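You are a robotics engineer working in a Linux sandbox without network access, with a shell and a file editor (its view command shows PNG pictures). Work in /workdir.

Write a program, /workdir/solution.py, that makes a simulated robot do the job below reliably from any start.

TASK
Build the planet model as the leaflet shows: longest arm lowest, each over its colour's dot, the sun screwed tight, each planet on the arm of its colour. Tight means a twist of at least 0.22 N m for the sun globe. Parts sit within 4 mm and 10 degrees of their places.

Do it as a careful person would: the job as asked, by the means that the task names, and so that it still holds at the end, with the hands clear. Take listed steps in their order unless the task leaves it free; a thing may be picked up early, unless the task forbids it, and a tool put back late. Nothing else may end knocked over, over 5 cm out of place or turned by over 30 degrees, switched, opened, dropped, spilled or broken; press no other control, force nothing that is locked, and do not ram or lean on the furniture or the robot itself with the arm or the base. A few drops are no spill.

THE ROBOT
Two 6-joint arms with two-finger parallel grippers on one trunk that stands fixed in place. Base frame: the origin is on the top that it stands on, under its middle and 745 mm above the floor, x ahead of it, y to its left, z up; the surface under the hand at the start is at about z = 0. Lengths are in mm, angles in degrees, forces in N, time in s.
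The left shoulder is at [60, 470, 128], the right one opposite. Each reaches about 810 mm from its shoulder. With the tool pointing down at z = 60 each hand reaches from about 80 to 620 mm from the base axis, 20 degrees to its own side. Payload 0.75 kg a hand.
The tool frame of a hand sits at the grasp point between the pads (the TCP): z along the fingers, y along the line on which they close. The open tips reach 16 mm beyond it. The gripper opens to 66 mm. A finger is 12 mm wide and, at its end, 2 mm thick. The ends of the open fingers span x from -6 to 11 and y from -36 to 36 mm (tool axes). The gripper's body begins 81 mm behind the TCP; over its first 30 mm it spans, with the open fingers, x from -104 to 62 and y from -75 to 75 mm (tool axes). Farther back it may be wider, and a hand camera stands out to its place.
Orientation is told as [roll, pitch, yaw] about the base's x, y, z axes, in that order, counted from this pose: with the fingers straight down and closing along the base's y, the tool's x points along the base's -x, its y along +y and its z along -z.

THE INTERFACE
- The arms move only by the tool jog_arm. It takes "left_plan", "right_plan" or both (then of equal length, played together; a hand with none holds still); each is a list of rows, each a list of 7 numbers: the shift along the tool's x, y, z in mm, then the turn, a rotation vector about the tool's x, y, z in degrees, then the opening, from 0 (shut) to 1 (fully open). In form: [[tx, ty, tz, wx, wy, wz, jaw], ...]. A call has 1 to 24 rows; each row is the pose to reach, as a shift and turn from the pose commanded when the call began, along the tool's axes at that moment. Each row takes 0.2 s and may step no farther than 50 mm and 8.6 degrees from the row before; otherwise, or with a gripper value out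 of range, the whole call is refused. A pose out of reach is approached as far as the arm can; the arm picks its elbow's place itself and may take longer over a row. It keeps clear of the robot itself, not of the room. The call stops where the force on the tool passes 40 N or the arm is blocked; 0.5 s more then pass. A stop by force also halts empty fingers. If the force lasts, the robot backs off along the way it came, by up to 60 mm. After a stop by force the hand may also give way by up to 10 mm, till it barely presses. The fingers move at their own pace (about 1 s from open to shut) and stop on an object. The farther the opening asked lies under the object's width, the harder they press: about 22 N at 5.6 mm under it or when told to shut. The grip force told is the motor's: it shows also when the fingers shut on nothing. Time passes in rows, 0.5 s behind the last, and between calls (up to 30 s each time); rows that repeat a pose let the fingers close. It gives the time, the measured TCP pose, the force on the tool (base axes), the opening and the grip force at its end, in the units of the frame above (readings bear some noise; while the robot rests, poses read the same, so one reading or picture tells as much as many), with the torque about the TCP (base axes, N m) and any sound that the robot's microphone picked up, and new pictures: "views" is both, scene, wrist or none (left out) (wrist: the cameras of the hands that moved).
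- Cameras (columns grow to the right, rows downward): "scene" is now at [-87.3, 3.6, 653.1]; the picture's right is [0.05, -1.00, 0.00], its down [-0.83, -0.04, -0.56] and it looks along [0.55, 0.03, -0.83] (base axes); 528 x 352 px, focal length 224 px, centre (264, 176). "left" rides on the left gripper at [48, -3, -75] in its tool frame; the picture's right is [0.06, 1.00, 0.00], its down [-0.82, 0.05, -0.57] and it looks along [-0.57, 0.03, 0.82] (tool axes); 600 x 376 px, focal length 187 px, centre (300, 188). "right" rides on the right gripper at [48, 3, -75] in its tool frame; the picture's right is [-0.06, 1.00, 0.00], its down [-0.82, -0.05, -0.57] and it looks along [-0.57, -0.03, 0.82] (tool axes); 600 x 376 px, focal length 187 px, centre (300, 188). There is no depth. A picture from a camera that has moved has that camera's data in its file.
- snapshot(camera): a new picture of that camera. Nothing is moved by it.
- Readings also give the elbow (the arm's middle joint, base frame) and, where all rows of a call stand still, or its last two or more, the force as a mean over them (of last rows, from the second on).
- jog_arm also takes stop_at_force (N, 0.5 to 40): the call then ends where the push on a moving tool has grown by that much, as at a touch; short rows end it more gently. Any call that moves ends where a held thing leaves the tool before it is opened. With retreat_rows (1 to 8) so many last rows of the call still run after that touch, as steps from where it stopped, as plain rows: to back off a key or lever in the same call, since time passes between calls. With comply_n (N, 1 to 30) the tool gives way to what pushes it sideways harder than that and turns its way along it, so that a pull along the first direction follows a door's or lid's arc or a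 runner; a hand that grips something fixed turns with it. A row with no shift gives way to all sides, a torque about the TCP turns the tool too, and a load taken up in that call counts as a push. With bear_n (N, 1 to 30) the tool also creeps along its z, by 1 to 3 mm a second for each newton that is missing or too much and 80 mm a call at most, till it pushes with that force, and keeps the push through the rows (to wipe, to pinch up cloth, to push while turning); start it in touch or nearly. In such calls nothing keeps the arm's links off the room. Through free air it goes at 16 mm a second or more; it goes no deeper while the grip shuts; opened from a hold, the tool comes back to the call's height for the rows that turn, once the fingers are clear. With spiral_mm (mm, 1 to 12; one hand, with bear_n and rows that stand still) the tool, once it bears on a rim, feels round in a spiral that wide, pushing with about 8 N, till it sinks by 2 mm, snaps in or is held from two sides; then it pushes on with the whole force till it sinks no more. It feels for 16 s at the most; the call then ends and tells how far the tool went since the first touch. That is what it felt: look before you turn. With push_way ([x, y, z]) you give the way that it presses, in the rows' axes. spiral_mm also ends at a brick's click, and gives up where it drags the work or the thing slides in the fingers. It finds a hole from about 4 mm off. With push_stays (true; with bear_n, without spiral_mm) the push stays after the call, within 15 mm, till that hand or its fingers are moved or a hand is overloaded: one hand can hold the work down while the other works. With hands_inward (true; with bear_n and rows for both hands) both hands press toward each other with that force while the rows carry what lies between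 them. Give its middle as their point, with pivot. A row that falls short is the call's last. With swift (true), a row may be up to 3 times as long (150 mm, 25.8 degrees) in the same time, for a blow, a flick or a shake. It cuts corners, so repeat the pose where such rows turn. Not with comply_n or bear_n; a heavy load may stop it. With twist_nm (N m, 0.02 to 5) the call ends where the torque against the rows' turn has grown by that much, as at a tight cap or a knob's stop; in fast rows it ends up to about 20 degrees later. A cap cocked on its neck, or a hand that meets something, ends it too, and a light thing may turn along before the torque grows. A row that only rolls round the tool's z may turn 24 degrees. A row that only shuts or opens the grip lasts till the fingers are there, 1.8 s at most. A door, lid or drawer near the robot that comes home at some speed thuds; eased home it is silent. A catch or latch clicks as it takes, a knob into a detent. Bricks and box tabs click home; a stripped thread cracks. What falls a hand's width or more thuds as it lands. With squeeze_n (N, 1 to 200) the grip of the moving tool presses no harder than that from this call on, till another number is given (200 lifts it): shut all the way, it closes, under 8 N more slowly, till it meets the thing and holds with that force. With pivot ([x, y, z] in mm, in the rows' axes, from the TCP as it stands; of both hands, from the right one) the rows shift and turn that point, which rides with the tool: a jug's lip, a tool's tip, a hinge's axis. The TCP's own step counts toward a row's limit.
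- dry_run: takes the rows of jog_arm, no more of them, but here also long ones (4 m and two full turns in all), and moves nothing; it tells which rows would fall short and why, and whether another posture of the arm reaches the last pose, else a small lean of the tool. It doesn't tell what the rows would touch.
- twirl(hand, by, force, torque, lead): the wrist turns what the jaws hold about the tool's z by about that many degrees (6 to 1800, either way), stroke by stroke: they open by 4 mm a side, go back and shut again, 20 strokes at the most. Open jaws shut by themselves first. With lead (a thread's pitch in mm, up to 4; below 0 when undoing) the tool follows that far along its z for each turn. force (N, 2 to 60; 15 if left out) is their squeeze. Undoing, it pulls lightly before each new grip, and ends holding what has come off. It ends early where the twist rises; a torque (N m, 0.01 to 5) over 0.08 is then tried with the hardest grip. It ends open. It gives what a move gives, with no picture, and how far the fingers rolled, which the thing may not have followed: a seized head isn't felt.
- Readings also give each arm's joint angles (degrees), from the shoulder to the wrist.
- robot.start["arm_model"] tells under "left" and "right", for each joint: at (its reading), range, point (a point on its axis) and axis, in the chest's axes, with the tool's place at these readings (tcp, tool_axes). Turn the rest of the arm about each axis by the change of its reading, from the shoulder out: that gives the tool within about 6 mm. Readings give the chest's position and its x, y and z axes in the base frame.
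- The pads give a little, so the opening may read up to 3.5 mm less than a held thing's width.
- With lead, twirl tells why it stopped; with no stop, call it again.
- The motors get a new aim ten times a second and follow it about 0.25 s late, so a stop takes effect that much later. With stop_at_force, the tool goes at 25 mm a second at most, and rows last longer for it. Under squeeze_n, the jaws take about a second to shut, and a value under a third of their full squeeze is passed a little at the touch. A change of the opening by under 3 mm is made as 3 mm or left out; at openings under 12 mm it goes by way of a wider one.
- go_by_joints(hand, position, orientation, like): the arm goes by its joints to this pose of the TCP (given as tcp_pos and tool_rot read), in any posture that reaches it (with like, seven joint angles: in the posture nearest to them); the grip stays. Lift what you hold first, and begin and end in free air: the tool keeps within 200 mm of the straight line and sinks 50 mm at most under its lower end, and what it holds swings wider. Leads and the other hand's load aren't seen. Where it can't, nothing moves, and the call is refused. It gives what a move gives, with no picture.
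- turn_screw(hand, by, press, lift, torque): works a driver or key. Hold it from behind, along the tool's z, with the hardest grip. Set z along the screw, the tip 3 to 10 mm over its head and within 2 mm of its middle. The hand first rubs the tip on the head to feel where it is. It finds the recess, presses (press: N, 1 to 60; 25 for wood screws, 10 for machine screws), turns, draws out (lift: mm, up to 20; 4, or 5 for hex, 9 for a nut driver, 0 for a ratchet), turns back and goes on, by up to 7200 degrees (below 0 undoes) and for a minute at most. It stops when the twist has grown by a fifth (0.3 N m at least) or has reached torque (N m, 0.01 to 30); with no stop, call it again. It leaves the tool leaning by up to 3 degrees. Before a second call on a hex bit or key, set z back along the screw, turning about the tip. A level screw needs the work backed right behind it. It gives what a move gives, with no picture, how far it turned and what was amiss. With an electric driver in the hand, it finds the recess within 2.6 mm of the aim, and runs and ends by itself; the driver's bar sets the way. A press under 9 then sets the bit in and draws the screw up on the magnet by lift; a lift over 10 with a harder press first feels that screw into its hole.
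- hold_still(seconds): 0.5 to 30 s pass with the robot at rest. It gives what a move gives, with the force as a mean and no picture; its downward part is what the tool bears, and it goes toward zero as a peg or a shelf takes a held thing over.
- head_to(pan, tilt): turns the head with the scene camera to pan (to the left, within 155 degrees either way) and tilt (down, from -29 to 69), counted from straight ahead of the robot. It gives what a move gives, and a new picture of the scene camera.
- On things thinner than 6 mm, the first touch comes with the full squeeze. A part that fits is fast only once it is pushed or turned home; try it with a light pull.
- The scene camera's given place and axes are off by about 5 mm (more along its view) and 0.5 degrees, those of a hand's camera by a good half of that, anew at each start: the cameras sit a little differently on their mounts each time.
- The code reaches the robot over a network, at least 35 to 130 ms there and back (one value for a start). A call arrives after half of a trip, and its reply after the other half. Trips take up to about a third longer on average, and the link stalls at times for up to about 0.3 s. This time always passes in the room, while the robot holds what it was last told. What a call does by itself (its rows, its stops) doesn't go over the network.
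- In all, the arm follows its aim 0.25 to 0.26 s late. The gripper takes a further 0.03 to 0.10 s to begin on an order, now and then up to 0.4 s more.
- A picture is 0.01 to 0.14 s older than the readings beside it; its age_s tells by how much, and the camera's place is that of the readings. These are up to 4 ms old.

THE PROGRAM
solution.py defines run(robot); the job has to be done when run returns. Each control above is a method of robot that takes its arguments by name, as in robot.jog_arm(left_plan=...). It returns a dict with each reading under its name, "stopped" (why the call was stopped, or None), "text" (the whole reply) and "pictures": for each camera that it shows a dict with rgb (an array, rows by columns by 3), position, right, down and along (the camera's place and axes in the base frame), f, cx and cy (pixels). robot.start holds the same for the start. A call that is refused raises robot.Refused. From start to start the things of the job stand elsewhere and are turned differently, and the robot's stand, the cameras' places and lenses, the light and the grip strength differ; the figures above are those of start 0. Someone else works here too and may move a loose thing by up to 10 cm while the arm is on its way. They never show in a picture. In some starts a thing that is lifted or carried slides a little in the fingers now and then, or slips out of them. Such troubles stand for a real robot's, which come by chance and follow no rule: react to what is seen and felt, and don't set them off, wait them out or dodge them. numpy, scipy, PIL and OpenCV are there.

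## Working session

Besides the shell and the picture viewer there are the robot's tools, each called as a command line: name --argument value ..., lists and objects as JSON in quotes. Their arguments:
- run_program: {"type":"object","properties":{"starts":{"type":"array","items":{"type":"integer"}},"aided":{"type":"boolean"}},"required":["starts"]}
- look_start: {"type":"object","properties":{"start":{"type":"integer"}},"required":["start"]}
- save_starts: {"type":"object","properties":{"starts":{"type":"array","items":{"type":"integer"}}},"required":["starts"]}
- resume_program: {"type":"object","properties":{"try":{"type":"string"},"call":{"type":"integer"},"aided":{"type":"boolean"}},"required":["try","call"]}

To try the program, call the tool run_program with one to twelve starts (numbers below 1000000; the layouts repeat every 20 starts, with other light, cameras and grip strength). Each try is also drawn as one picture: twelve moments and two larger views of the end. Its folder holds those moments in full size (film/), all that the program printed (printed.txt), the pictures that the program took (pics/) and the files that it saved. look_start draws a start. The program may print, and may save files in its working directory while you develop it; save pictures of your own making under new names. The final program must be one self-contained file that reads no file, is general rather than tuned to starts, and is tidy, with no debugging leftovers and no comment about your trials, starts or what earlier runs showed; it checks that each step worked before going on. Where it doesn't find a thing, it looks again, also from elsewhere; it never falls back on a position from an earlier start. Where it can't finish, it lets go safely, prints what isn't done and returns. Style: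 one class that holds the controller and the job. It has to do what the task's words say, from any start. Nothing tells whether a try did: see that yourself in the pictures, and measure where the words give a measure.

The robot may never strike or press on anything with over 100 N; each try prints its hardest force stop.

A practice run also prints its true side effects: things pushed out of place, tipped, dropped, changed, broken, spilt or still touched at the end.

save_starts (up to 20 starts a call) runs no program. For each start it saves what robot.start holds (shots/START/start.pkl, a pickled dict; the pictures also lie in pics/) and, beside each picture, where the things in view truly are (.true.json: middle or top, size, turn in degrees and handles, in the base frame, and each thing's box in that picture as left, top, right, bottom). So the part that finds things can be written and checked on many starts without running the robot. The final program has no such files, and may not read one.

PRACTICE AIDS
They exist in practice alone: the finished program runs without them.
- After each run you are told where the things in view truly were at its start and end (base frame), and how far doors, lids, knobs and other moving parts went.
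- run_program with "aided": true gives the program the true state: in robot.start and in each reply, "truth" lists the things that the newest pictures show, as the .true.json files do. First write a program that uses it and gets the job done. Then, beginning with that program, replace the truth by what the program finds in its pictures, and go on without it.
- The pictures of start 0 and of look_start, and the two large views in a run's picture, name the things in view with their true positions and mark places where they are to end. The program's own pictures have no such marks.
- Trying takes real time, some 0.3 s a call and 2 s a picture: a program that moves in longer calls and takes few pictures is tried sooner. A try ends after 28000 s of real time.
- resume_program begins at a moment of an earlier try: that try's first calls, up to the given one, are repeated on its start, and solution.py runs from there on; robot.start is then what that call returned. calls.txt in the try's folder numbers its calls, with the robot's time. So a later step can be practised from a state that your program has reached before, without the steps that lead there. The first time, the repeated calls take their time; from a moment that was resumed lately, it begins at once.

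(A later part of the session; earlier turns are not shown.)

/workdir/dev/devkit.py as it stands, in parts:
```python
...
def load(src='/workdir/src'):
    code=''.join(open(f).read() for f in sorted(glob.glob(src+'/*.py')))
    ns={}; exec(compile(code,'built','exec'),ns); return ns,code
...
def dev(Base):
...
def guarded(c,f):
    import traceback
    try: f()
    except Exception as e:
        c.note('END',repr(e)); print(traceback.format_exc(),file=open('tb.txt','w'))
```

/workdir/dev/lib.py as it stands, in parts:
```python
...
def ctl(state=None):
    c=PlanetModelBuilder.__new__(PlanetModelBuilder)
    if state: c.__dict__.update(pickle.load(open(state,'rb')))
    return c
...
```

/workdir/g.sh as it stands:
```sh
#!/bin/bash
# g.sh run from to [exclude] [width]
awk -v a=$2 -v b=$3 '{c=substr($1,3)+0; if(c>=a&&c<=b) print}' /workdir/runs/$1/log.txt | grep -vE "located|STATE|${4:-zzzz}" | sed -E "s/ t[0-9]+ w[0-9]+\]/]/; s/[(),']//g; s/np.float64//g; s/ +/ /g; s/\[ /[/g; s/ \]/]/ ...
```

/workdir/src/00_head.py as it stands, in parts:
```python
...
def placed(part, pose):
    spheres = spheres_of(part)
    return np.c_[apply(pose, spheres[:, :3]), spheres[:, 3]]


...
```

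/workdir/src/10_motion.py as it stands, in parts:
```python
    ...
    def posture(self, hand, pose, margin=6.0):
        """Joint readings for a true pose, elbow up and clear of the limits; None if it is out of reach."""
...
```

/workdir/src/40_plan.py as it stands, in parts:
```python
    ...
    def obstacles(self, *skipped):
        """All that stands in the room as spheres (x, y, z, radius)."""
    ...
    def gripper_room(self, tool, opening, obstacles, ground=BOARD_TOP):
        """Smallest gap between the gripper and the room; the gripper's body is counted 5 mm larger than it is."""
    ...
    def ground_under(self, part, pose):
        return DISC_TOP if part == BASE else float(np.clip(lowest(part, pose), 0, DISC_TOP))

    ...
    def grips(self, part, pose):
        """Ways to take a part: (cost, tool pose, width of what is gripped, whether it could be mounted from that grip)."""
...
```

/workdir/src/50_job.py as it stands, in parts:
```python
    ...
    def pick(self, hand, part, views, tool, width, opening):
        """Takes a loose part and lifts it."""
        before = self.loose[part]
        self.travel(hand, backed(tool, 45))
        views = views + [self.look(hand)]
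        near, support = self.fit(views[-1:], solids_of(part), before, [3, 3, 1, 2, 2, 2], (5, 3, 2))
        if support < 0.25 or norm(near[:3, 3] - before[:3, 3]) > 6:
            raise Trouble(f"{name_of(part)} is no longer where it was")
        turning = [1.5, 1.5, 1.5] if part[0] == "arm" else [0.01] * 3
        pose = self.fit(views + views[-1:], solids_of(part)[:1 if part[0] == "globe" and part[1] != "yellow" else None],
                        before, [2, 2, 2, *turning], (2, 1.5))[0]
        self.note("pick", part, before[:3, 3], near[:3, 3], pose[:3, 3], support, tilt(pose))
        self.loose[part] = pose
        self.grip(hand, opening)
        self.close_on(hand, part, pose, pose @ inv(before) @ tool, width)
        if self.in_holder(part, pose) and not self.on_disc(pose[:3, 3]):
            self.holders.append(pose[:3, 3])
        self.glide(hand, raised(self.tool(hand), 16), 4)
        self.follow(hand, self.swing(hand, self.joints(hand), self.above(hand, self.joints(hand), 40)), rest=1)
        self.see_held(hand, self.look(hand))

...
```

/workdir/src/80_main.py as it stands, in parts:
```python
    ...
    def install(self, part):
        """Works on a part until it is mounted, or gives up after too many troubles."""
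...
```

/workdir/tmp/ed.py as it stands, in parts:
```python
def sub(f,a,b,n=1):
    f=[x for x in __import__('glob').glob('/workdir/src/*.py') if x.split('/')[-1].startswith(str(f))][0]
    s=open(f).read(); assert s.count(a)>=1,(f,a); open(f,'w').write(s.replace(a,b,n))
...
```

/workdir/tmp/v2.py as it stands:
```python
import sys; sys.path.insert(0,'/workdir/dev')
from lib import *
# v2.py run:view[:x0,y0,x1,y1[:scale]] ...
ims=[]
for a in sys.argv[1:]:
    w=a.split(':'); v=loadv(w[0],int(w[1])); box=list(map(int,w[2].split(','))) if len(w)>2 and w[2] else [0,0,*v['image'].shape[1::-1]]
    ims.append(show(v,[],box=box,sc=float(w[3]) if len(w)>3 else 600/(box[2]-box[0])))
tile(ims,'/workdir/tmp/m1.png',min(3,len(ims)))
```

```bash
cd /workdir && sed -n 14,50p src/30_parts.py; ls runs/027_start0; cat runs/027_start0/states.txt | cut -c1-30; python3 - <<'E'
import json,glob
t=json.load(open(glob.glob('shots/0/pics/*scene.true.json')[0]))
print(type(t))
for x in (t if isinstance(t,list) else t.get('things',t)): print(x)
E
```

```text
        view["tones"], (view["free"], view["plain"]) = {}, np.ones((2, *light.shape[:2]), np.float32)
        for side in (-1, 1):
            for piece in (FINGER[:2], FINGER[1:]):
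                corners = [[x, side * (view["width"] / 2 + y), z] for z, *spans in piece for x in spans[:2] for y in spans[2:]]
                hull = cv2.convexHull(np.float32(self.project(view, apply(view["tool"], corners))))
                cv2.fillConvexPoly(view["free"], np.int32(hull), 0.0)
        for dot in self.dot_places():
            corners = apply(self.base, dot + circle(DOT_RADIUS + 3))
            if apply(inv(view["pose"]), corners)[:, 2].min() > 20:
                cv2.fillConvexPoly(view["plain"], np.int32(self.project(view, corners)), 0.0)
        view["free"] = cv2.erode(view["free"], np.ones((5, 5)), borderValue=0)

    def tone(self, view, material):
        """For each pixel, how well its colour suits a material, from 0 to 1."""
        self.prepare(view)
        if material not in view["tones"]:
            bright, red, blue = view["measures"]
            strength = np.hypot(red, blue)
            if material in HUES:
                hue, spread, least = HUES[material]
                off = wrap(np.degrees(np.arctan2(blue, red)) - hue) / spread
                tone = np.exp(-0.25 * off ** 4 / (1 + 0.25 * off ** 2)) * soft(strength - least, 0.12) * soft(bright + (2.5 if material == "brass" else 2.1), 0.2)
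                for marking in MARKINGS.get(material, ()):
                    tone = np.maximum(tone, cv2.dilate(np.float32(tone), np.ones((9, 9))) * self.tone(view, marking))
                tone = cv2.morphologyEx(np.float32(tone), cv2.MORPH_CLOSE, np.ones((5, 5)))
            elif material.startswith("dot "):
                tone = soft(bright + 1.3, 0.2) * (self.tone(view, material[4:]) if material[4:] in HUES else soft(0.3 - strength, 0.1))
            elif material.startswith("hole in "):
                tone = soft(cv2.dilate(bright, np.ones((7, 7))) - bright - 0.5, 0.2)
            elif material == "hole":
                around = cv2.morphologyEx(bright, cv2.MORPH_CLOSE, cv2.getStructuringElement(cv2.MORPH_ELLIPSE, (9, 9)))
                tone = soft(around - bright - 0.55, 0.15) * soft(around + 1.0, 0.15) * soft(cv2.blur(red - blue, (11, 11)) - 0.2, 0.08)
            else:
                paler = blue - 0.35 * bright
                wood = np.float32((abs(paler + 0.16) < 0.13) & (bright > -0.9) & (red > 0.03) & (red < 0.25))
                paler -= (cv2.blur(paler * wood, (41, 41)) - 0.16 * 0.05) / (cv2.blur(wood, (41, 41)) + 0.05)
                tone = soft(0.19 - strength, 0.04) * (soft(bright + 0.5, 0.12) * soft(paler - 0.07, 0.03) if material == "white"
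calls.txt
film
film.png
log.txt
moves.pkl
pics
printed.txt
solution.py
state_474.pkl
state_489.pkl
state_562.pkl
state_566.pkl
state_571.pkl
state_576.pkl
state_581.pkl
state_586.pkl
state_591.pkl
state_596.pkl
states.txt
tb.txt
texts.txt
v
474 846.3 11.8 -14.0 0.0 93.3 
489 866.4 11.8 -14.0 0.0 93.4 
562 1026.7 11.8 -14.1 0.0 93.4
566 1039.1 11.8 -14.1 0.0 93.4
571 1054.2 11.8 -14.1 0.0 93.4
576 1069.2 11.8 -14.1 0.0 93.4
581 1084.7 11.8 -14.1 0.0 93.4
586 1100.2 11.8 -14.1 0.0 93.4
591 1115.2 11.8 -14.1 0.0 93.4
596 1130.7 11.8 -14.1 0.0 93.4
<class 'dict'>
{'name': 'planet model base', 'centre': [354.0, 97.0, 60.0], 'size': [200.0, 200.0, 119.0], 'yaw': -38.0, 'tilt': 0, 'foot_top_z': [0.0, 119.0], 'box': [213, 149, 272, 199]}
{'name': 'purple planet arm', 'centre': [302.0, 352.0, 55.0], 'size': [174.0, 28.0, 95.0], 'yaw': 1.0, 'tilt': 0, 'foot_top_z': [8.0, 103.0], 'box': [153, 145, 173, 207]}
{'name': 'neptune globe', 'centre': [364.0, -173.0, 27.0], 'size': [27.0, 25.0, 39.0], 'yaw': 107.0, 'tilt': 0, 'foot_top_z': [8.0, 47.0], 'box': [318, 165, 327, 173]}
{'name': 'teal planet arm', 'centre': [292.0, 468.0, 50.0], 'size': [158.0, 28.0, 84.0], 'yaw': 1.0, 'tilt': 0, 'foot_top_z': [8.0, 92.0], 'box': [117, 150, 139, 206]}
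{'name': 'uranus globe', 'centre': [183.0, -440.0, 10.0], 'size': [28.0, 26.0, 40.0], 'yaw': -36.0, 'tilt': 66, 'foot_top_z': [-13.0, 34.0], 'box': [411, 218, 423, 232]}
{'name': 'yellow planet arm', 'centre': [286.0, 294.0, 44.0], 'size': [142.0, 28.0, 72.0], 'yaw': 1.0, 'tilt': 0, 'foot_top_z': [8.0, 81.0], 'box': [172, 157, 187, 208]}
{'name': 'saturn globe', 'centre': [340.0, -265.0, 33.0], 'size': [54.0, 54.0, 45.0], 'yaw': 180.0, 'tilt': 0, 'foot_top_z': [10.0, 55.0], 'box': [343, 168, 360, 182]}
{'name': 'orange planet arm', 'centre': [277.0, 410.0, 39.0], 'size': [126.0, 28.0, 61.0], 'yaw': 1.0, 'tilt': 0, 'foot_top_z': [8.0, 69.0], 'box': [135, 162, 153, 207]}
{'name': 'jupiter globe', 'centre': [422.0, -147.0, 34.0], 'size': [39.0, 37.0, 51.0], 'yaw': 142.0, 'tilt': 0, 'foot_top_z': [8.0, 59.0], 'box': [308, 148, 320, 160]}
{'name': 'red planet arm', 'centre': [443.0, 412.0, 33.0], 'size': [110.0, 28.0, 50.0], 'yaw': -179.0, 'tilt': 0, 'foot_top_z': [8.0, 58.0], 'box': [149, 137, 168, 162]}
{'name': 'mars globe', 'centre': [255.0, -298.0, 23.0], 'size': [18.0, 17.0, 30.0], 'yaw': -67.0, 'tilt': 0, 'foot_top_z': [8.0, 38.0], 'box': [363, 196, 370, 203]}
{'name': 'blue planet arm', 'centre': [451.0, 296.0, 28.0], 'size': [97.0, 28.0, 39.0], 'yaw': -179.0, 'tilt': 0, 'foot_top_z': [8.0, 47.0], 'box': [185, 138, 198, 159]}
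{'name': 'earth globe', 'centre': [340.0, -345.0, 27.0], 'size': [23.0, 22.0, 35.0], 'yaw': 180.0, 'tilt': 0, 'foot_top_z': [10.0, 45.0], 'box': [372, 173, 380, 180]}
{'name': 'white planet arm', 'centre': [455.0, 470.0, 22.0], 'size': [84.0, 28.0, 28.0], 'yaw': -179.0, 'tilt': 0, 'foot_top_z': [8.0, 36.0], 'box': [138, 137, 153, 156]}
{'name': 'venus globe', 'centre': [191.0, -185.0, 25.0], 'size': [22.0, 21.0, 34.0], 'yaw': 175.0, 'tilt': 0, 'foot_top_z': [8.0, 42.0], 'box': [329, 213, 337, 221]}
{'name': 'grey planet arm', 'centre': [463.0, 354.0, 17.0], 'size': [71.0, 28.0, 17.0], 'yaw': -179.0, 'tilt': 0, 'foot_top_z': [8.0, 25.0], 'box': [172, 137, 183, 154]}
```

```bash
cd /workdir && python3 tmp/v2.py 027_start0:126 027_start0:127 027_start0:128 && echo ok
```

```text
ok
```

View /workdir/tmp/m1.png

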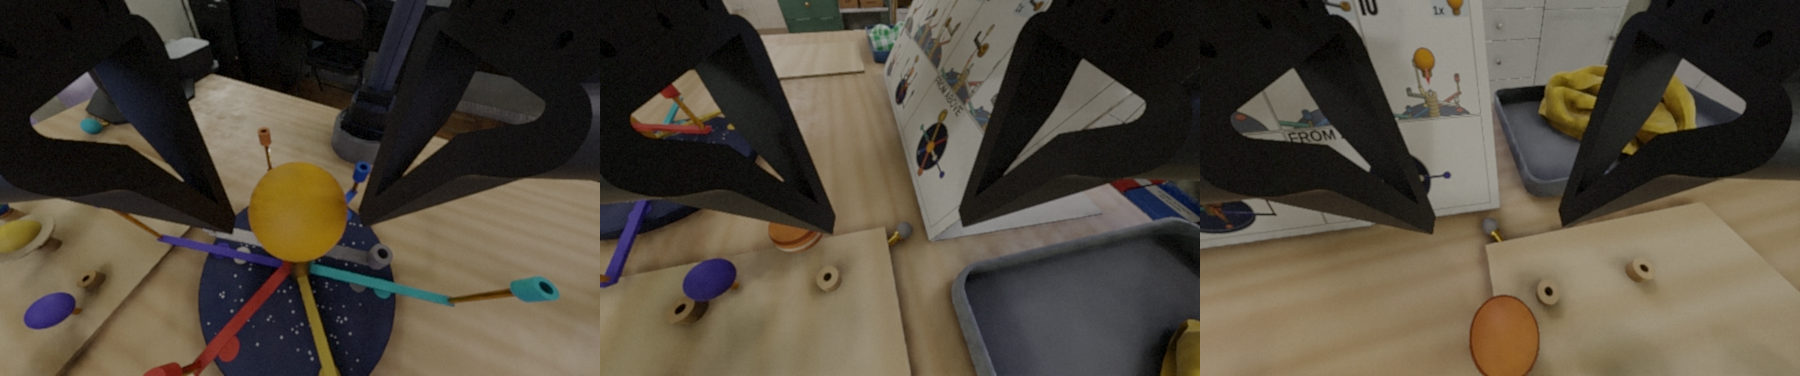

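```bash
cd /workdir && cat tmp/t1.py; cat > tmp/d1.py <<'E'
import sys; sys.path.insert(0,'/workdir/dev')
from lib import *
c=ctl('/workdir/runs/027_start0/state_571.pkl'); c.note=print
class R:
    def dry_run(s,**k): return {'text':''}
c.robot=R()
part=('globe','grey'); pose=c.loose[part]; print(pose)
for p,P in c.loose.items(): print(p,P[:3,3],P[:3,2])
print(c.holders, c.base[:3,3])
ob=c.obstacles(part); g=c.ground_under(part,pose); print('ground',g)
for cost,tool,w,m in c.grips(part,pose):
    r=c.gripper_room(tool,w+10,ob,g-1); r2=c.gripper_room(tool,w+10,placed(part,pose),-50)
    q=c.posture('right',tool)
    if q is not None and r>-3: print(round(cost,1),m,tool[:3,2],pose[:3,2]@tool[:3,:3],round(r,1),round(r2,1))
E
python3 tmp/d1.py | head -80
```

```text
import sys; sys.path.insert(0,'/workdir/tmp')
from p1 import *
# offline planning check
for s in map(int,sys.argv[1:]):
    c,D=load(s); st=pickle.load(open(f'/workdir/shots/{s}/start.pkl','rb'))
    class R:
        start=st
        def dry_run(**k): return {'text':'ok'}
    w,b=c.white,c.base; c=PlanetModelBuilder(R); c.white,c.base=w,b
    for p in PARTS:
        P=c.locate(p,D['left' if p[0]=='arm' else 'right']['survey'])
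        if P is None: print('none',p)
        else: c.loose[p]=P
    known=np.vstack([placed(part, pose) for part, pose in c.loose.items()])
    c.holders=[pl for pl in c.find_holders(D['right']['survey']) if c.gap(np.array([[*pl,4]]),known)>0]
    t0=time.time(); c.base=c.good_stands()[0]; o=[f'base {c.base[:2,3]} {azimuth(c.base[:3,0]):.0f} {time.time()-t0:.1f}s']
    for p in PARTS:
        if p not in c.loose: continue
        h='left' if p[0]=='arm' else 'right'; t0=time.time(); k=''
        pl=c.plan_pick(h,p,True)
        if pl is None: k='*'; pl=c.plan_pick(h,p,False)
        o.append(f"{p[1][:3]}{k} "+('FAIL' if pl is None else f"{azimuth(-pl[0][:3,0]):.0f}/{np.degrees(np.arcsin(-pl[0][2,0])):.0f}")+(f" t{tilt(c.loose[p]):.0f}" if tilt(c.loose[p])>5 else '')+(f" {time.time()-t0:.0f}s" if time.time()-t0>2 else ''))
        c.mounted[p]=c.seat_of(p); del c.loose[p]
    print(s,' | '.join(o))
[[   0.45   -0.25    0.86  509.92]
 [  -0.28    0.87    0.4  -155.02]
 [  -0.85   -0.42    0.33    7.56]
 [   0.      0.      0.      1.  ]]
('globe', 'grey') [ 509.92 -155.02    7.56] [0.86 0.4  0.33]
('globe', 'white') [ 192.02 -184.04   30.29] [0. 0. 1.]
('globe', 'blue') [ 339.5  -344.86   32.91] [-0.  0.  1.]
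('globe', 'red') [ 255.02 -297.69   27.05] [-0. -0.  1.]
('globe', 'orange') [ 424.55 -148.33   40.18] [-0.  0.  1.]
('globe', 'yellow') [ 340.15 -265.5    39.45] [ 0. -0.  1.]
('globe', 'teal') [ 187.24 -438.87   12.32] [0.83 0.17 0.53]
('globe', 'purple') [ 365.46 -173.73   33.65] [-0.  0.  1.]
[array([ 239.61, -344.78,   19.7 ]), array([ 241.01, -184.87,   20.43]), array([ 341.1 , -185.22,   20.9 ]), array([ 239.81, -264.73,   20.99]), array([ 439.68, -346.52,   46.26])] [239.58  -2.21  -0.63]
ground 0.0
5.9 False [ 0.19  0.09 -0.98] [-0.99  0.   -0.12] -1.1 -1.1
6.5 False [ 0.28  0.13 -0.95] [-1.    0.   -0.02] -0.5 -0.5
7.1 False [ 0.37  0.17 -0.91] [-1.    0.    0.09] -0.3 -0.3
7.7 False [ 0.45  0.21 -0.87] [-0.98  0.    0.19] -0.9 -0.9
13.2 False [ 0.45  0.38 -0.81] [-0.93 -0.24  0.27] -2.1 -2.1
21.0 False [ 0.41 -0.03 -0.91] [ 0.88 -0.47  0.04] 0.1 0.1
20.4 False [ 0.31 -0.03 -0.95] [ 0.88 -0.47 -0.06] 0.7 0.7
19.8 False [ 0.21 -0.02 -0.98] [ 0.87 -0.47 -0.15] 1.4 1.4
19.2 False [ 0.1  -0.01 -0.99] [ 0.85 -0.47 -0.24] 2.2 2.2
18.6 False [ 0.  0. -1.] [ 0.82 -0.47 -0.33] 3.0 3.0
16.7 False [ 0.4   0.07 -0.91] [ 0.97 -0.24  0.07] 0.1 0.1
16.1 False [ 0.3   0.05 -0.95] [ 0.97 -0.24 -0.03] 0.7 0.7
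15.5 False [ 0.2   0.04 -0.98] [ 0.96 -0.24 -0.13] 1.4 1.4
14.9 False [ 0.1   0.02 -0.99] [ 0.94 -0.24 -0.23] 2.2 2.2
14.3 False [ 0.  0. -1.] [ 0.91 -0.24 -0.33] 2.8 2.8
12.5 False [ 0.45  0.21 -0.87] [0.98 0.   0.19] -0.4 -0.4
11.9 False [ 0.37  0.17 -0.91] [1.   0.   0.09] -0.6 -0.6
11.3 False [ 0.28  0.13 -0.95] [ 1.    0.   -0.02] -1.5 -1.5
10.7 False [ 0.19  0.09 -0.98] [ 0.99  0.   -0.12] -2.2 -2.2
10.1 False [ 0.09  0.04 -0.99] [ 0.97  0.   -0.23] -2.8 -2.8
17.9 False [ 0.45  0.38 -0.81] [0.93 0.24 0.27] -2.5 -2.5
15.1 False [ 0.21 -0.02 -0.98] [-0.87  0.47 -0.15] 1.2 1.2
15.7 False [ 0.31 -0.03 -0.95] [-0.88  0.47 -0.06] 0.4 0.4
10.8 False [ 0.2   0.04 -0.98] [-0.96  0.24 -0.13] 1.2 1.2
11.4 False [ 0.3   0.05 -0.95] [-0.97  0.24 -0.03] 0.4 0.4
```

```bash
cd /workdir && cat > solution.py <<'E'
import sys; sys.path.insert(0,'/workdir/dev')
import devkit; ns,_=devkit.load(); globals().update(ns)
def run(robot):
    c=devkit.dev(PlanetModelBuilder)(robot)
    def job():
        c.holders=[h for h in c.holders if h[2]<30]
        for colour in ('white','blue','red','orange','yellow','purple'):
            c.install(('globe',colour))
    devkit.guarded(c,job)
E
python3 - <<'E'
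import sys; sys.path.insert(0,'/workdir/tmp')
from ed import *
sub('50','self.holders.append(pose[:3, 3])','self.holders.append(np.r_[pose[:2, 3], HOLDER_TOP])')
E
cat tmp/ed.py
```

```text
def sub(f,a,b,n=1):
    f=[x for x in __import__('glob').glob('/workdir/src/*.py') if x.split('/')[-1].startswith(str(f))][0]
    s=open(f).read(); assert s.count(a)>=1,(f,a); open(f,'w').write(s.replace(a,b,n))
def method(name,new):
    """replace a method (or delete with '')"""
    import glob,re
    for f in sorted(glob.glob('/workdir/src/*.py')):
        s=open(f).read(); m=re.search(r'(    @staticmethod\n)?    def %s\('%name,s)
        if m:
            e=re.compile(r'\n(    @staticmethod|    def |    # ---)').search(s,m.end()); j=e.start()+1 if e else len(s)
            new=new.strip('\n'); open(f,'w').write(s[:m.start()]+(new+('\n\n' if e else '\n') if new else '')+s[j:]); return
    raise KeyError(name)
```

resume_program --try "027_start0" --call 562 --aided true

```text
start 0: the program ran to its end; ended at 1250 s after 148 calls; force stops 0; side effects: planet earth is still touched; picture: runs/028_start0/film.png
truly, at the start (base frame, mm): planet model base middle [354.0, 97.0, 60.0], turned -38.0 degrees; purple planet arm middle [302.0, 352.0, 55.0], turned 1.0 degrees; neptune globe middle [364.0, -173.0, 27.0], turned 107.0 degrees; teal planet arm middle [292.0, 468.0, 50.0], turned 1.0 degrees; uranus globe middle [183.0, -440.0, 10.0], turned -36.0 degrees; yellow planet arm middle [286.0, 294.0, 44.0], turned 1.0 degrees; saturn globe middle [340.0, -265.0, 33.0], turned 180.0 degrees; orange planet arm middle [277.0, 410.0, 39.0], turned 1.0 degrees; jupiter globe middle [422.0, -147.0, 34.0], turned 142.0 degrees; red planet arm middle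 [443.0, 412.0, 33.0], turned -179.0 degrees; mars globe middle [255.0, -298.0, 23.0], turned -67.0 degrees; blue planet arm middle [451.0, 296.0, 28.0], turned -179.0 degrees; earth globe middle [340.0, -345.0, 27.0], turned 180.0 degrees; white planet arm middle [455.0, 470.0, 22.0], turned -179.0 degrees; venus globe middle [191.0, -185.0, 25.0], turned 175.0 degrees; grey planet arm middle [463.0, 354.0, 17.0], turned -179.0 degrees
truly, at the end (base frame, mm): planet model base middle [237.0, -2.0, 60.0], turned -76.0 degrees; purple planet arm middle [256.0, -74.0, 65.0], turned -75.0 degrees; neptune globe middle [364.0, -173.0, 27.0], turned 107.0 degrees; teal planet arm middle [220.0, 63.0, 71.0], turned 104.0 degrees; yellow planet arm middle [279.0, 39.0, 76.0], turned 44.0 degrees; saturn globe middle [340.0, -265.0, 33.0], turned 180.0 degrees; orange planet arm middle [200.0, -38.0, 82.0], turned -136.0 degrees; jupiter globe middle [422.0, -147.0, 34.0], turned 142.0 degrees; red planet arm middle [278.0, -14.0, 87.0], turned -16.0 degrees; blue planet arm middle [202.0, 8.0, 92.0], turned 164.0 degrees; earth globe middle [162.0, 19.0, 164.0], turned 102.0 degrees; white planet arm middle [244.0, -31.0, 98.0], turned -75.0 degrees; venus globe middle [254.0, -65.0, 118.0], turned 155.0 degrees; grey planet arm middle [231.0, 20.0, 103.0], turned 104.0 degrees; sun globe middle [237.0, -2.0, 137.0], turned -146.0 degrees; planet arm board middle [356.0, 381.0, 4.0], turned -89.0 degrees
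resumed (np.float64(0.0), '/workdir/runs/027_start0/state_562.pkl')
```

```bash
cd /workdir && ./g.sh 028_start0 562 800 'base' | head -120; tail -5 runs/028_start0/tb.txt
```

```text
[c566 v128] peg white [0. 0. 1.] 0.0 19.39
[c568 v129] pick globe white [192.05 -184.27 30.29] [192.25 -184.25 30.37] [192.12 -184.37 30.52] 0.89 0.0
[c576 v129] at grip [-0.41 0.36 0.27]
[c577 v129] gripped globe white 19.8 21.8 21.7
[c580 v130] held peg [-0.51 0.02 -0.86] 3.55
[c580 v130] held globe white [1.91 -0.14 9.82] [-0.42 0.02 -0.91] -117.69 0.82 19.8
[c582 v131] held peg [-0.67 -0.62 -0.4] 4.41
[c582 v131] held globe white [2.03 -0.17 9.87] [-0.62 -0.6 -0.5] -85.86 0.62 19.8
[c582 v131] cup True 0.63 [0.29 0.32 0.01]
[c584 v132] held peg [-0.53 -0.11 -0.84] 3.5
[c584 v132] held globe white [0.48 -1.33 11.75] [-0.44 -0.05 -0.9] -108.46 0.37 19.8
[c584 v132] cup True 0.66 [0.7 -0.38 -0.54]
[c584 v132] TROUBLE row 5 steps farther than a row can; nothing moved
[c587 v133] held peg [-0.55 -0.05 -0.83] 3.52
[c587 v133] held globe white [0.61 -1.92 11.59] [-0.49 -0.1 -0.86] -107.62 0.37 19.8
[c589 v134] held peg [-0.51 0.07 -0.86] 3.54
[c589 v134] held globe white [1.95 -0.07 10.] [-0.4 0.02 -0.92] -117.8 0.78 19.8
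[c589 v134] cup True 0.66 [0.25 0.47 0.07]
[c591 v135] held peg [-0.48 -0.04 -0.88] 3.49
[c591 v135] held globe white [2.02 -0. 10.] [-0.38 0.01 -0.92] -124.26 0.83 19.8
[c591 v135] cup True 0.57 [0.3 0.08 0.05]
[c597 v135] peg 0 0.2 0.57 -0.23 -0.82
[c601 v137] held peg [-0.48 0.07 -0.87] 3.53
[c601 v137] held globe white [2.09 -0.1 9.87] [-0.39 0. -0.92] -130.37 0.8 19.8
[c601 v137] cup True 0.69 [0.28 0.18 0.11]
[c605 v137] peg 0 0.15 -0.3 0.52 -4.28
[c606 v138] rest 7.72 [-3.6 -7.8 -0.9]
[c607 v138] rest 1.52 [-4.9 -13.8 1.6]
[c608 v138] rest 1.52 [-2.5 -7.7 5.0]
[c612 v139] mounted globe white [-0.25 -0.56 1.36] 0.74
[c615 v141] peg blue [0.08 0.39 0.92] 0.68 20.77
[c618 v142] pick globe blue [339.43 -345.5 32.22] [339.8 -345.22 32.47] [339.38 -345.43 33.08] 0.58 0.0
[c625 v142] at grip [0.73 -0.04 -0.06]
[c626 v142] gripped globe blue 20.8 22.9 22.1
[c629 v143] held peg [-0.49 -0.02 -0.87] 3.54
[c629 v143] held globe blue [1.86 -0.11 8.91] [-0.39 0.01 -0.92] -147.93 0.62 20.8
[c634 v144] held peg [-0.53 0.04 -0.84] 3.49
[c634 v144] held globe blue [1.82 -0.11 9.02] [-0.39 0.01 -0.92] -96.12 0.65 20.8
[c634 v144] cup True 0.68 [-0.12 0.72 0.18]
[c636 v145] held peg [-0.43 0.01 -0.9] 2.31
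[c636 v145] held globe blue [1.46 -0.12 9.99] [-0.39 0.01 -0.92] -45.5 0.58 20.8
[c636 v145] cup True 0.58 [-0.56 0.27 -0.11]
[c640 v145] peg 0 0.16 -0.62 0.26 -0.83
[c644 v147] held peg [-0.54 0.04 -0.84] 2.8
[c644 v147] held globe blue [1.23 0.32 9.78] [-0.41 0.04 -0.91] 10.98 0.67 20.8
[c644 v147] cup True 0.63 [-0.45 -1.18 -0.05]
[c646 v147] TROUBLE the right hand was stopped: out of reach
[c649 v148] held peg [-0.54 0.02 -0.84] 3.44
[c649 v148] held globe blue [1.53 -0.13 9.56] [-0.4 0.02 -0.92] 41.85 0.62 20.8
[c654 v149] held peg [-0.53 0.04 -0.84] 3.49
[c654 v149] held globe blue [1.82 -0.09 9.01] [-0.39 0.01 -0.92] -96.19 0.63 20.8
[c654 v149] cup True 0.7 [0.02 0.53 0.17]
[c657 v150] held peg [-0.5 -0.01 -0.87] 3.53
[c657 v150] held globe blue [1.78 -0.1 9.01] [-0.39 0.01 -0.92] 124.72 0.57 20.8
[c657 v150] cup True 0.62 [0.81 -0.59 -0.24]
[c657 v150] TROUBLE row 1 steps farther than a row can; nothing moved
[c660 v151] held peg [-0.51 -0.02 -0.86] 3.48
[c660 v151] held globe blue [1.6 -0.19 9.37] [-0.4 0.01 -0.92] 124.73 0.6 20.8
[c665 v152] held peg [-0.5 -0.08 -0.86] 3.47
[c665 v152] held globe blue [1.76 -0.08 9.16] [-0.39 0.01 -0.92] -98.89 0.62 20.8
[c665 v152] cup True 0.7 [0.2 0.4 0.16]
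[c668 v153] held peg [-0.51 0. -0.86] 2.79
[c668 v153] held globe blue [1.59 -0.15 9.52] [-0.4 0.01 -0.92] 36.21 0.73 20.8
[c668 v153] cup True 0.61 [-0.17 -1.26 0.05]
[c668 v153] TROUBLE row 1 steps farther than a row can; nothing moved
[c671 v154] held peg [-0.51 0.01 -0.86] 3.43
[c671 v154] held globe blue [1.45 -0.27 9.56] [-0.4 0.01 -0.92] 35.99 0.62 20.8
[c676 v155] held peg [-0.51 -0.01 -0.86] 3.52
[c676 v155] held globe blue [1.83 -0.12 9.05] [-0.39 0.01 -0.92] -101.91 0.58 20.8
[c676 v155] cup True 0.69 [-0.04 0.71 0.2]
[c679 v156] held peg [-0.49 -0.01 -0.87] 2.71
[c679 v156] held globe blue [1.72 0.12 9.17] [-0.39 0.03 -0.92] 118.49 0.49 20.8
[c679 v156] cup True 0.59 [0.87 -0.68 -0.25]
[c679 v156] TROUBLE row 1 steps farther than a row can; nothing moved
[c682 v157] held peg [-0.5 -0.01 -0.87] 3.53
[c682 v157] held globe blue [1.82 -0.14 9.] [-0.39 0.02 -0.92] 118.65 0.58 20.8
[c687 v158] held peg [-0.51 0.02 -0.86] 3.52
[c687 v158] held globe blue [1.69 -0.08 9.41] [-0.39 0.02 -0.92] -104.82 0.52 20.8
[c687 v158] cup True 0.72 [0.1 0.43 0.19]
[c690 v159] held peg [-0.5 0.02 -0.86] 3.55
[c690 v159] held globe blue [1.37 0.09 10.02] [-0.4 0.02 -0.92] 29.98 0.69 20.5
[c690 v159] cup True 0.57 [-0.35 -1.37 -0.01]
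[c690 v159] TROUBLE row 3 steps farther than a row can; nothing moved
[c693 v160] held peg [-0.51 0.03 -0.86] 3.53
[c693 v160] held globe blue [1.61 -0.14 9.2] [-0.4 0.01 -0.92] 29.61 0.76 20.5
[c698 v161] held peg [-0.49 -0.09 -0.87] 3.47
[c698 v161] held globe blue [1.63 -0.06 9.41] [-0.39 0.01 -0.92] -97.86 0.64 20.5
[c698 v161] cup True 0.72 [0.24 0.54 0.16]
[c701 v162] held peg [-0.49 -0.03 -0.87] 2.4
[c701 v162] held globe blue [1.73 -0.13 9.22] [-0.39 0.01 -0.92] 132.94 0.48 20.5
[c701 v162] cup True 0.57 [0.78 -0.77 -0.34]
[c701 v162] TROUBLE row 1 steps farther than a row can; nothing moved
[c704 v163] held peg [-0.55 -0.82 -0.19] 2.3
[c704 v163] held globe blue [1.41 -0.14 9.52] [-0.51 -0.85 -0.17] 149.72 0.42 20.5
[c704 v163] TROUBLE there is no place to put the blue globe down
[c704 v163] END Troublethe blue globe could not be mounted: there is no place to put the blue globe down
    c.install(('globe',colour))
    ~~~~~~~~~^^^^^^^^^^^^^^^^^^
  File "built", line 1790, in install
Trouble: the blue globe could not be mounted: there is no place to put the blue globe down
```

```bash
cd /workdir && R=028_start0; B=260,120,340,210; python3 tmp/v2.py $R:130:$B $R:131:$B $R:135:$B $R:136:$B $R:138:$B $R:139:$B $R:144:$B $R:145:$B $R:146:$B && echo ok
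```

```text
ok
```

View /workdir/tmp/m1.png

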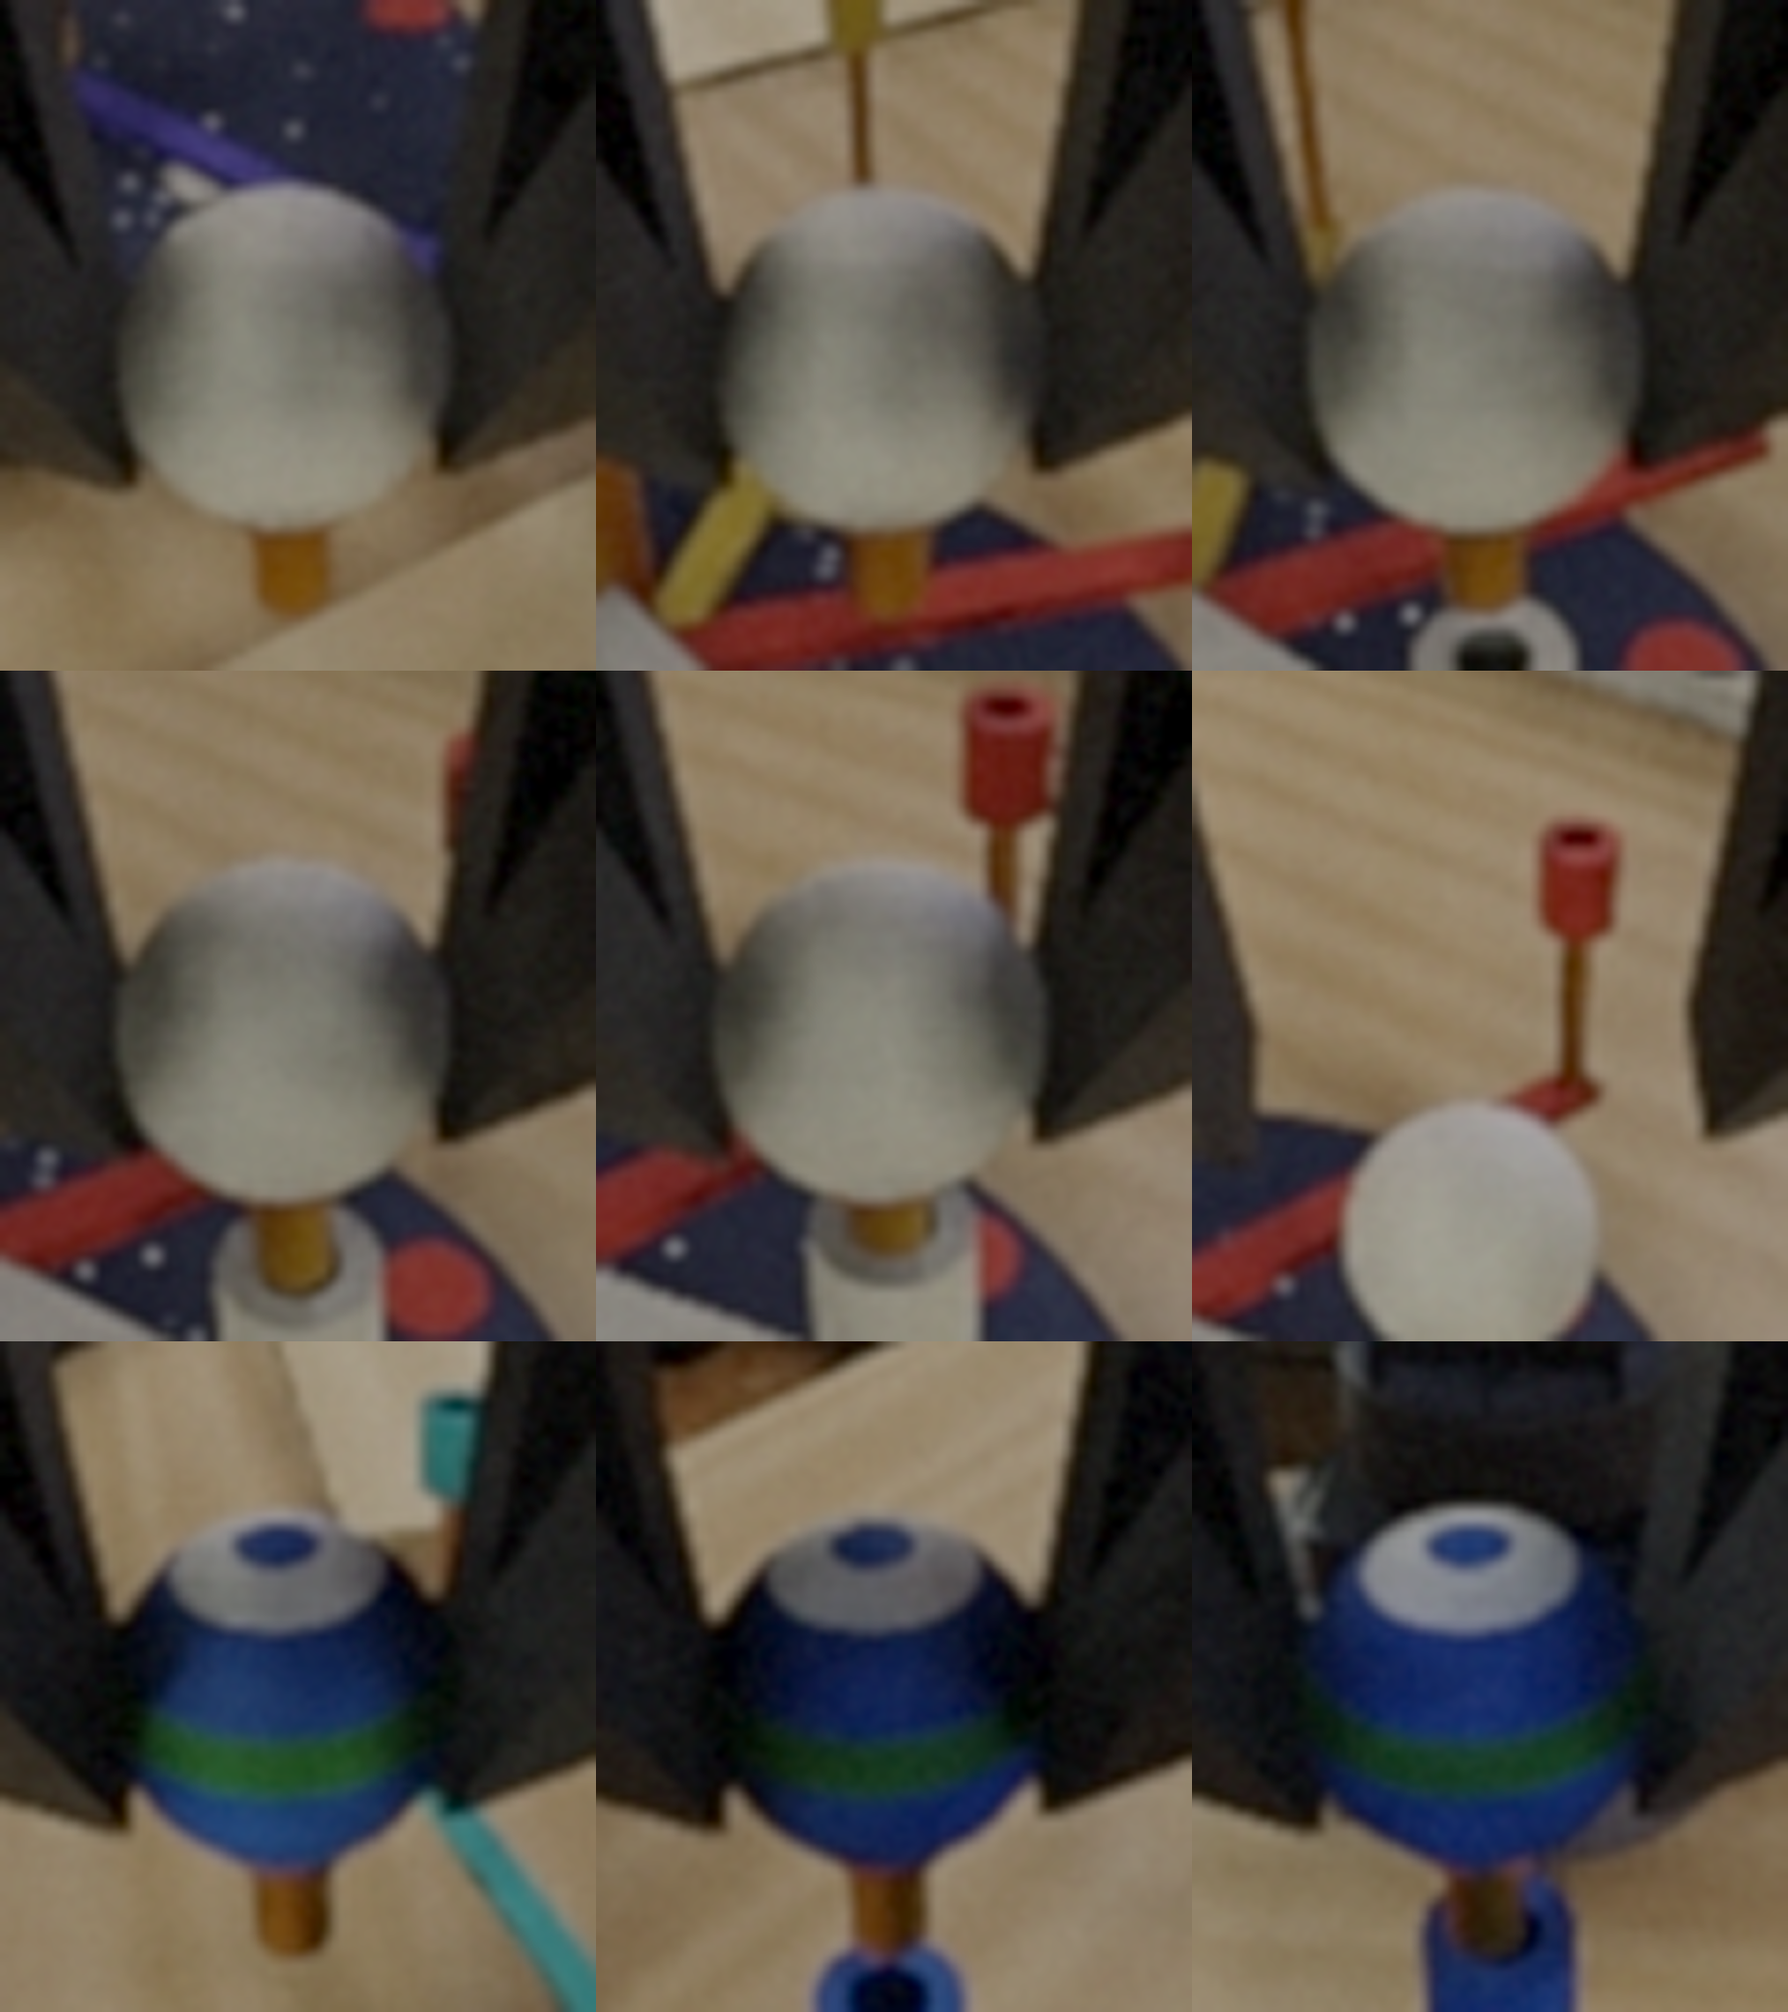

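```bash
cd /workdir && python3 tmp/v2.py 027_start0:117:220,90,380,250 027_start0:118:220,90,380,250 020_start0:111:200,60,400,260 && echo ok; ./g.sh 027_start0 474 490
```

```text
ok
[c474 v116] held globe sun [-0.27 -0.07 6.92] [-0. 0. -1.] -165.18 0.84 46.2
[c476 v117] base 0.72 [236.48 0.84 -0.29] -74.39 0.06
[c476 v117] held globe sun [-0.24 -0.1 6.85] [-0. 0. -1.] -165.18 0.8 46.2
[c476 v117] aim [-2.36 -9.04 179.96] [0.62 -0.35 130.3]
[c488 v118] base 0.84 [236.83 0.97 -0.31] -74.2 0.19
[c488 v118] held globe sun [-0.09 -0.1 7.] [-0. 0. -1.] -165.18 0.92 46.2
[c488 v118] aim [0.88 -0.2 148.89] [-1.18 1. 129.99]
[c488 v118] neck [0. 0. 0.] [1.22 -0.94 110.9]
```

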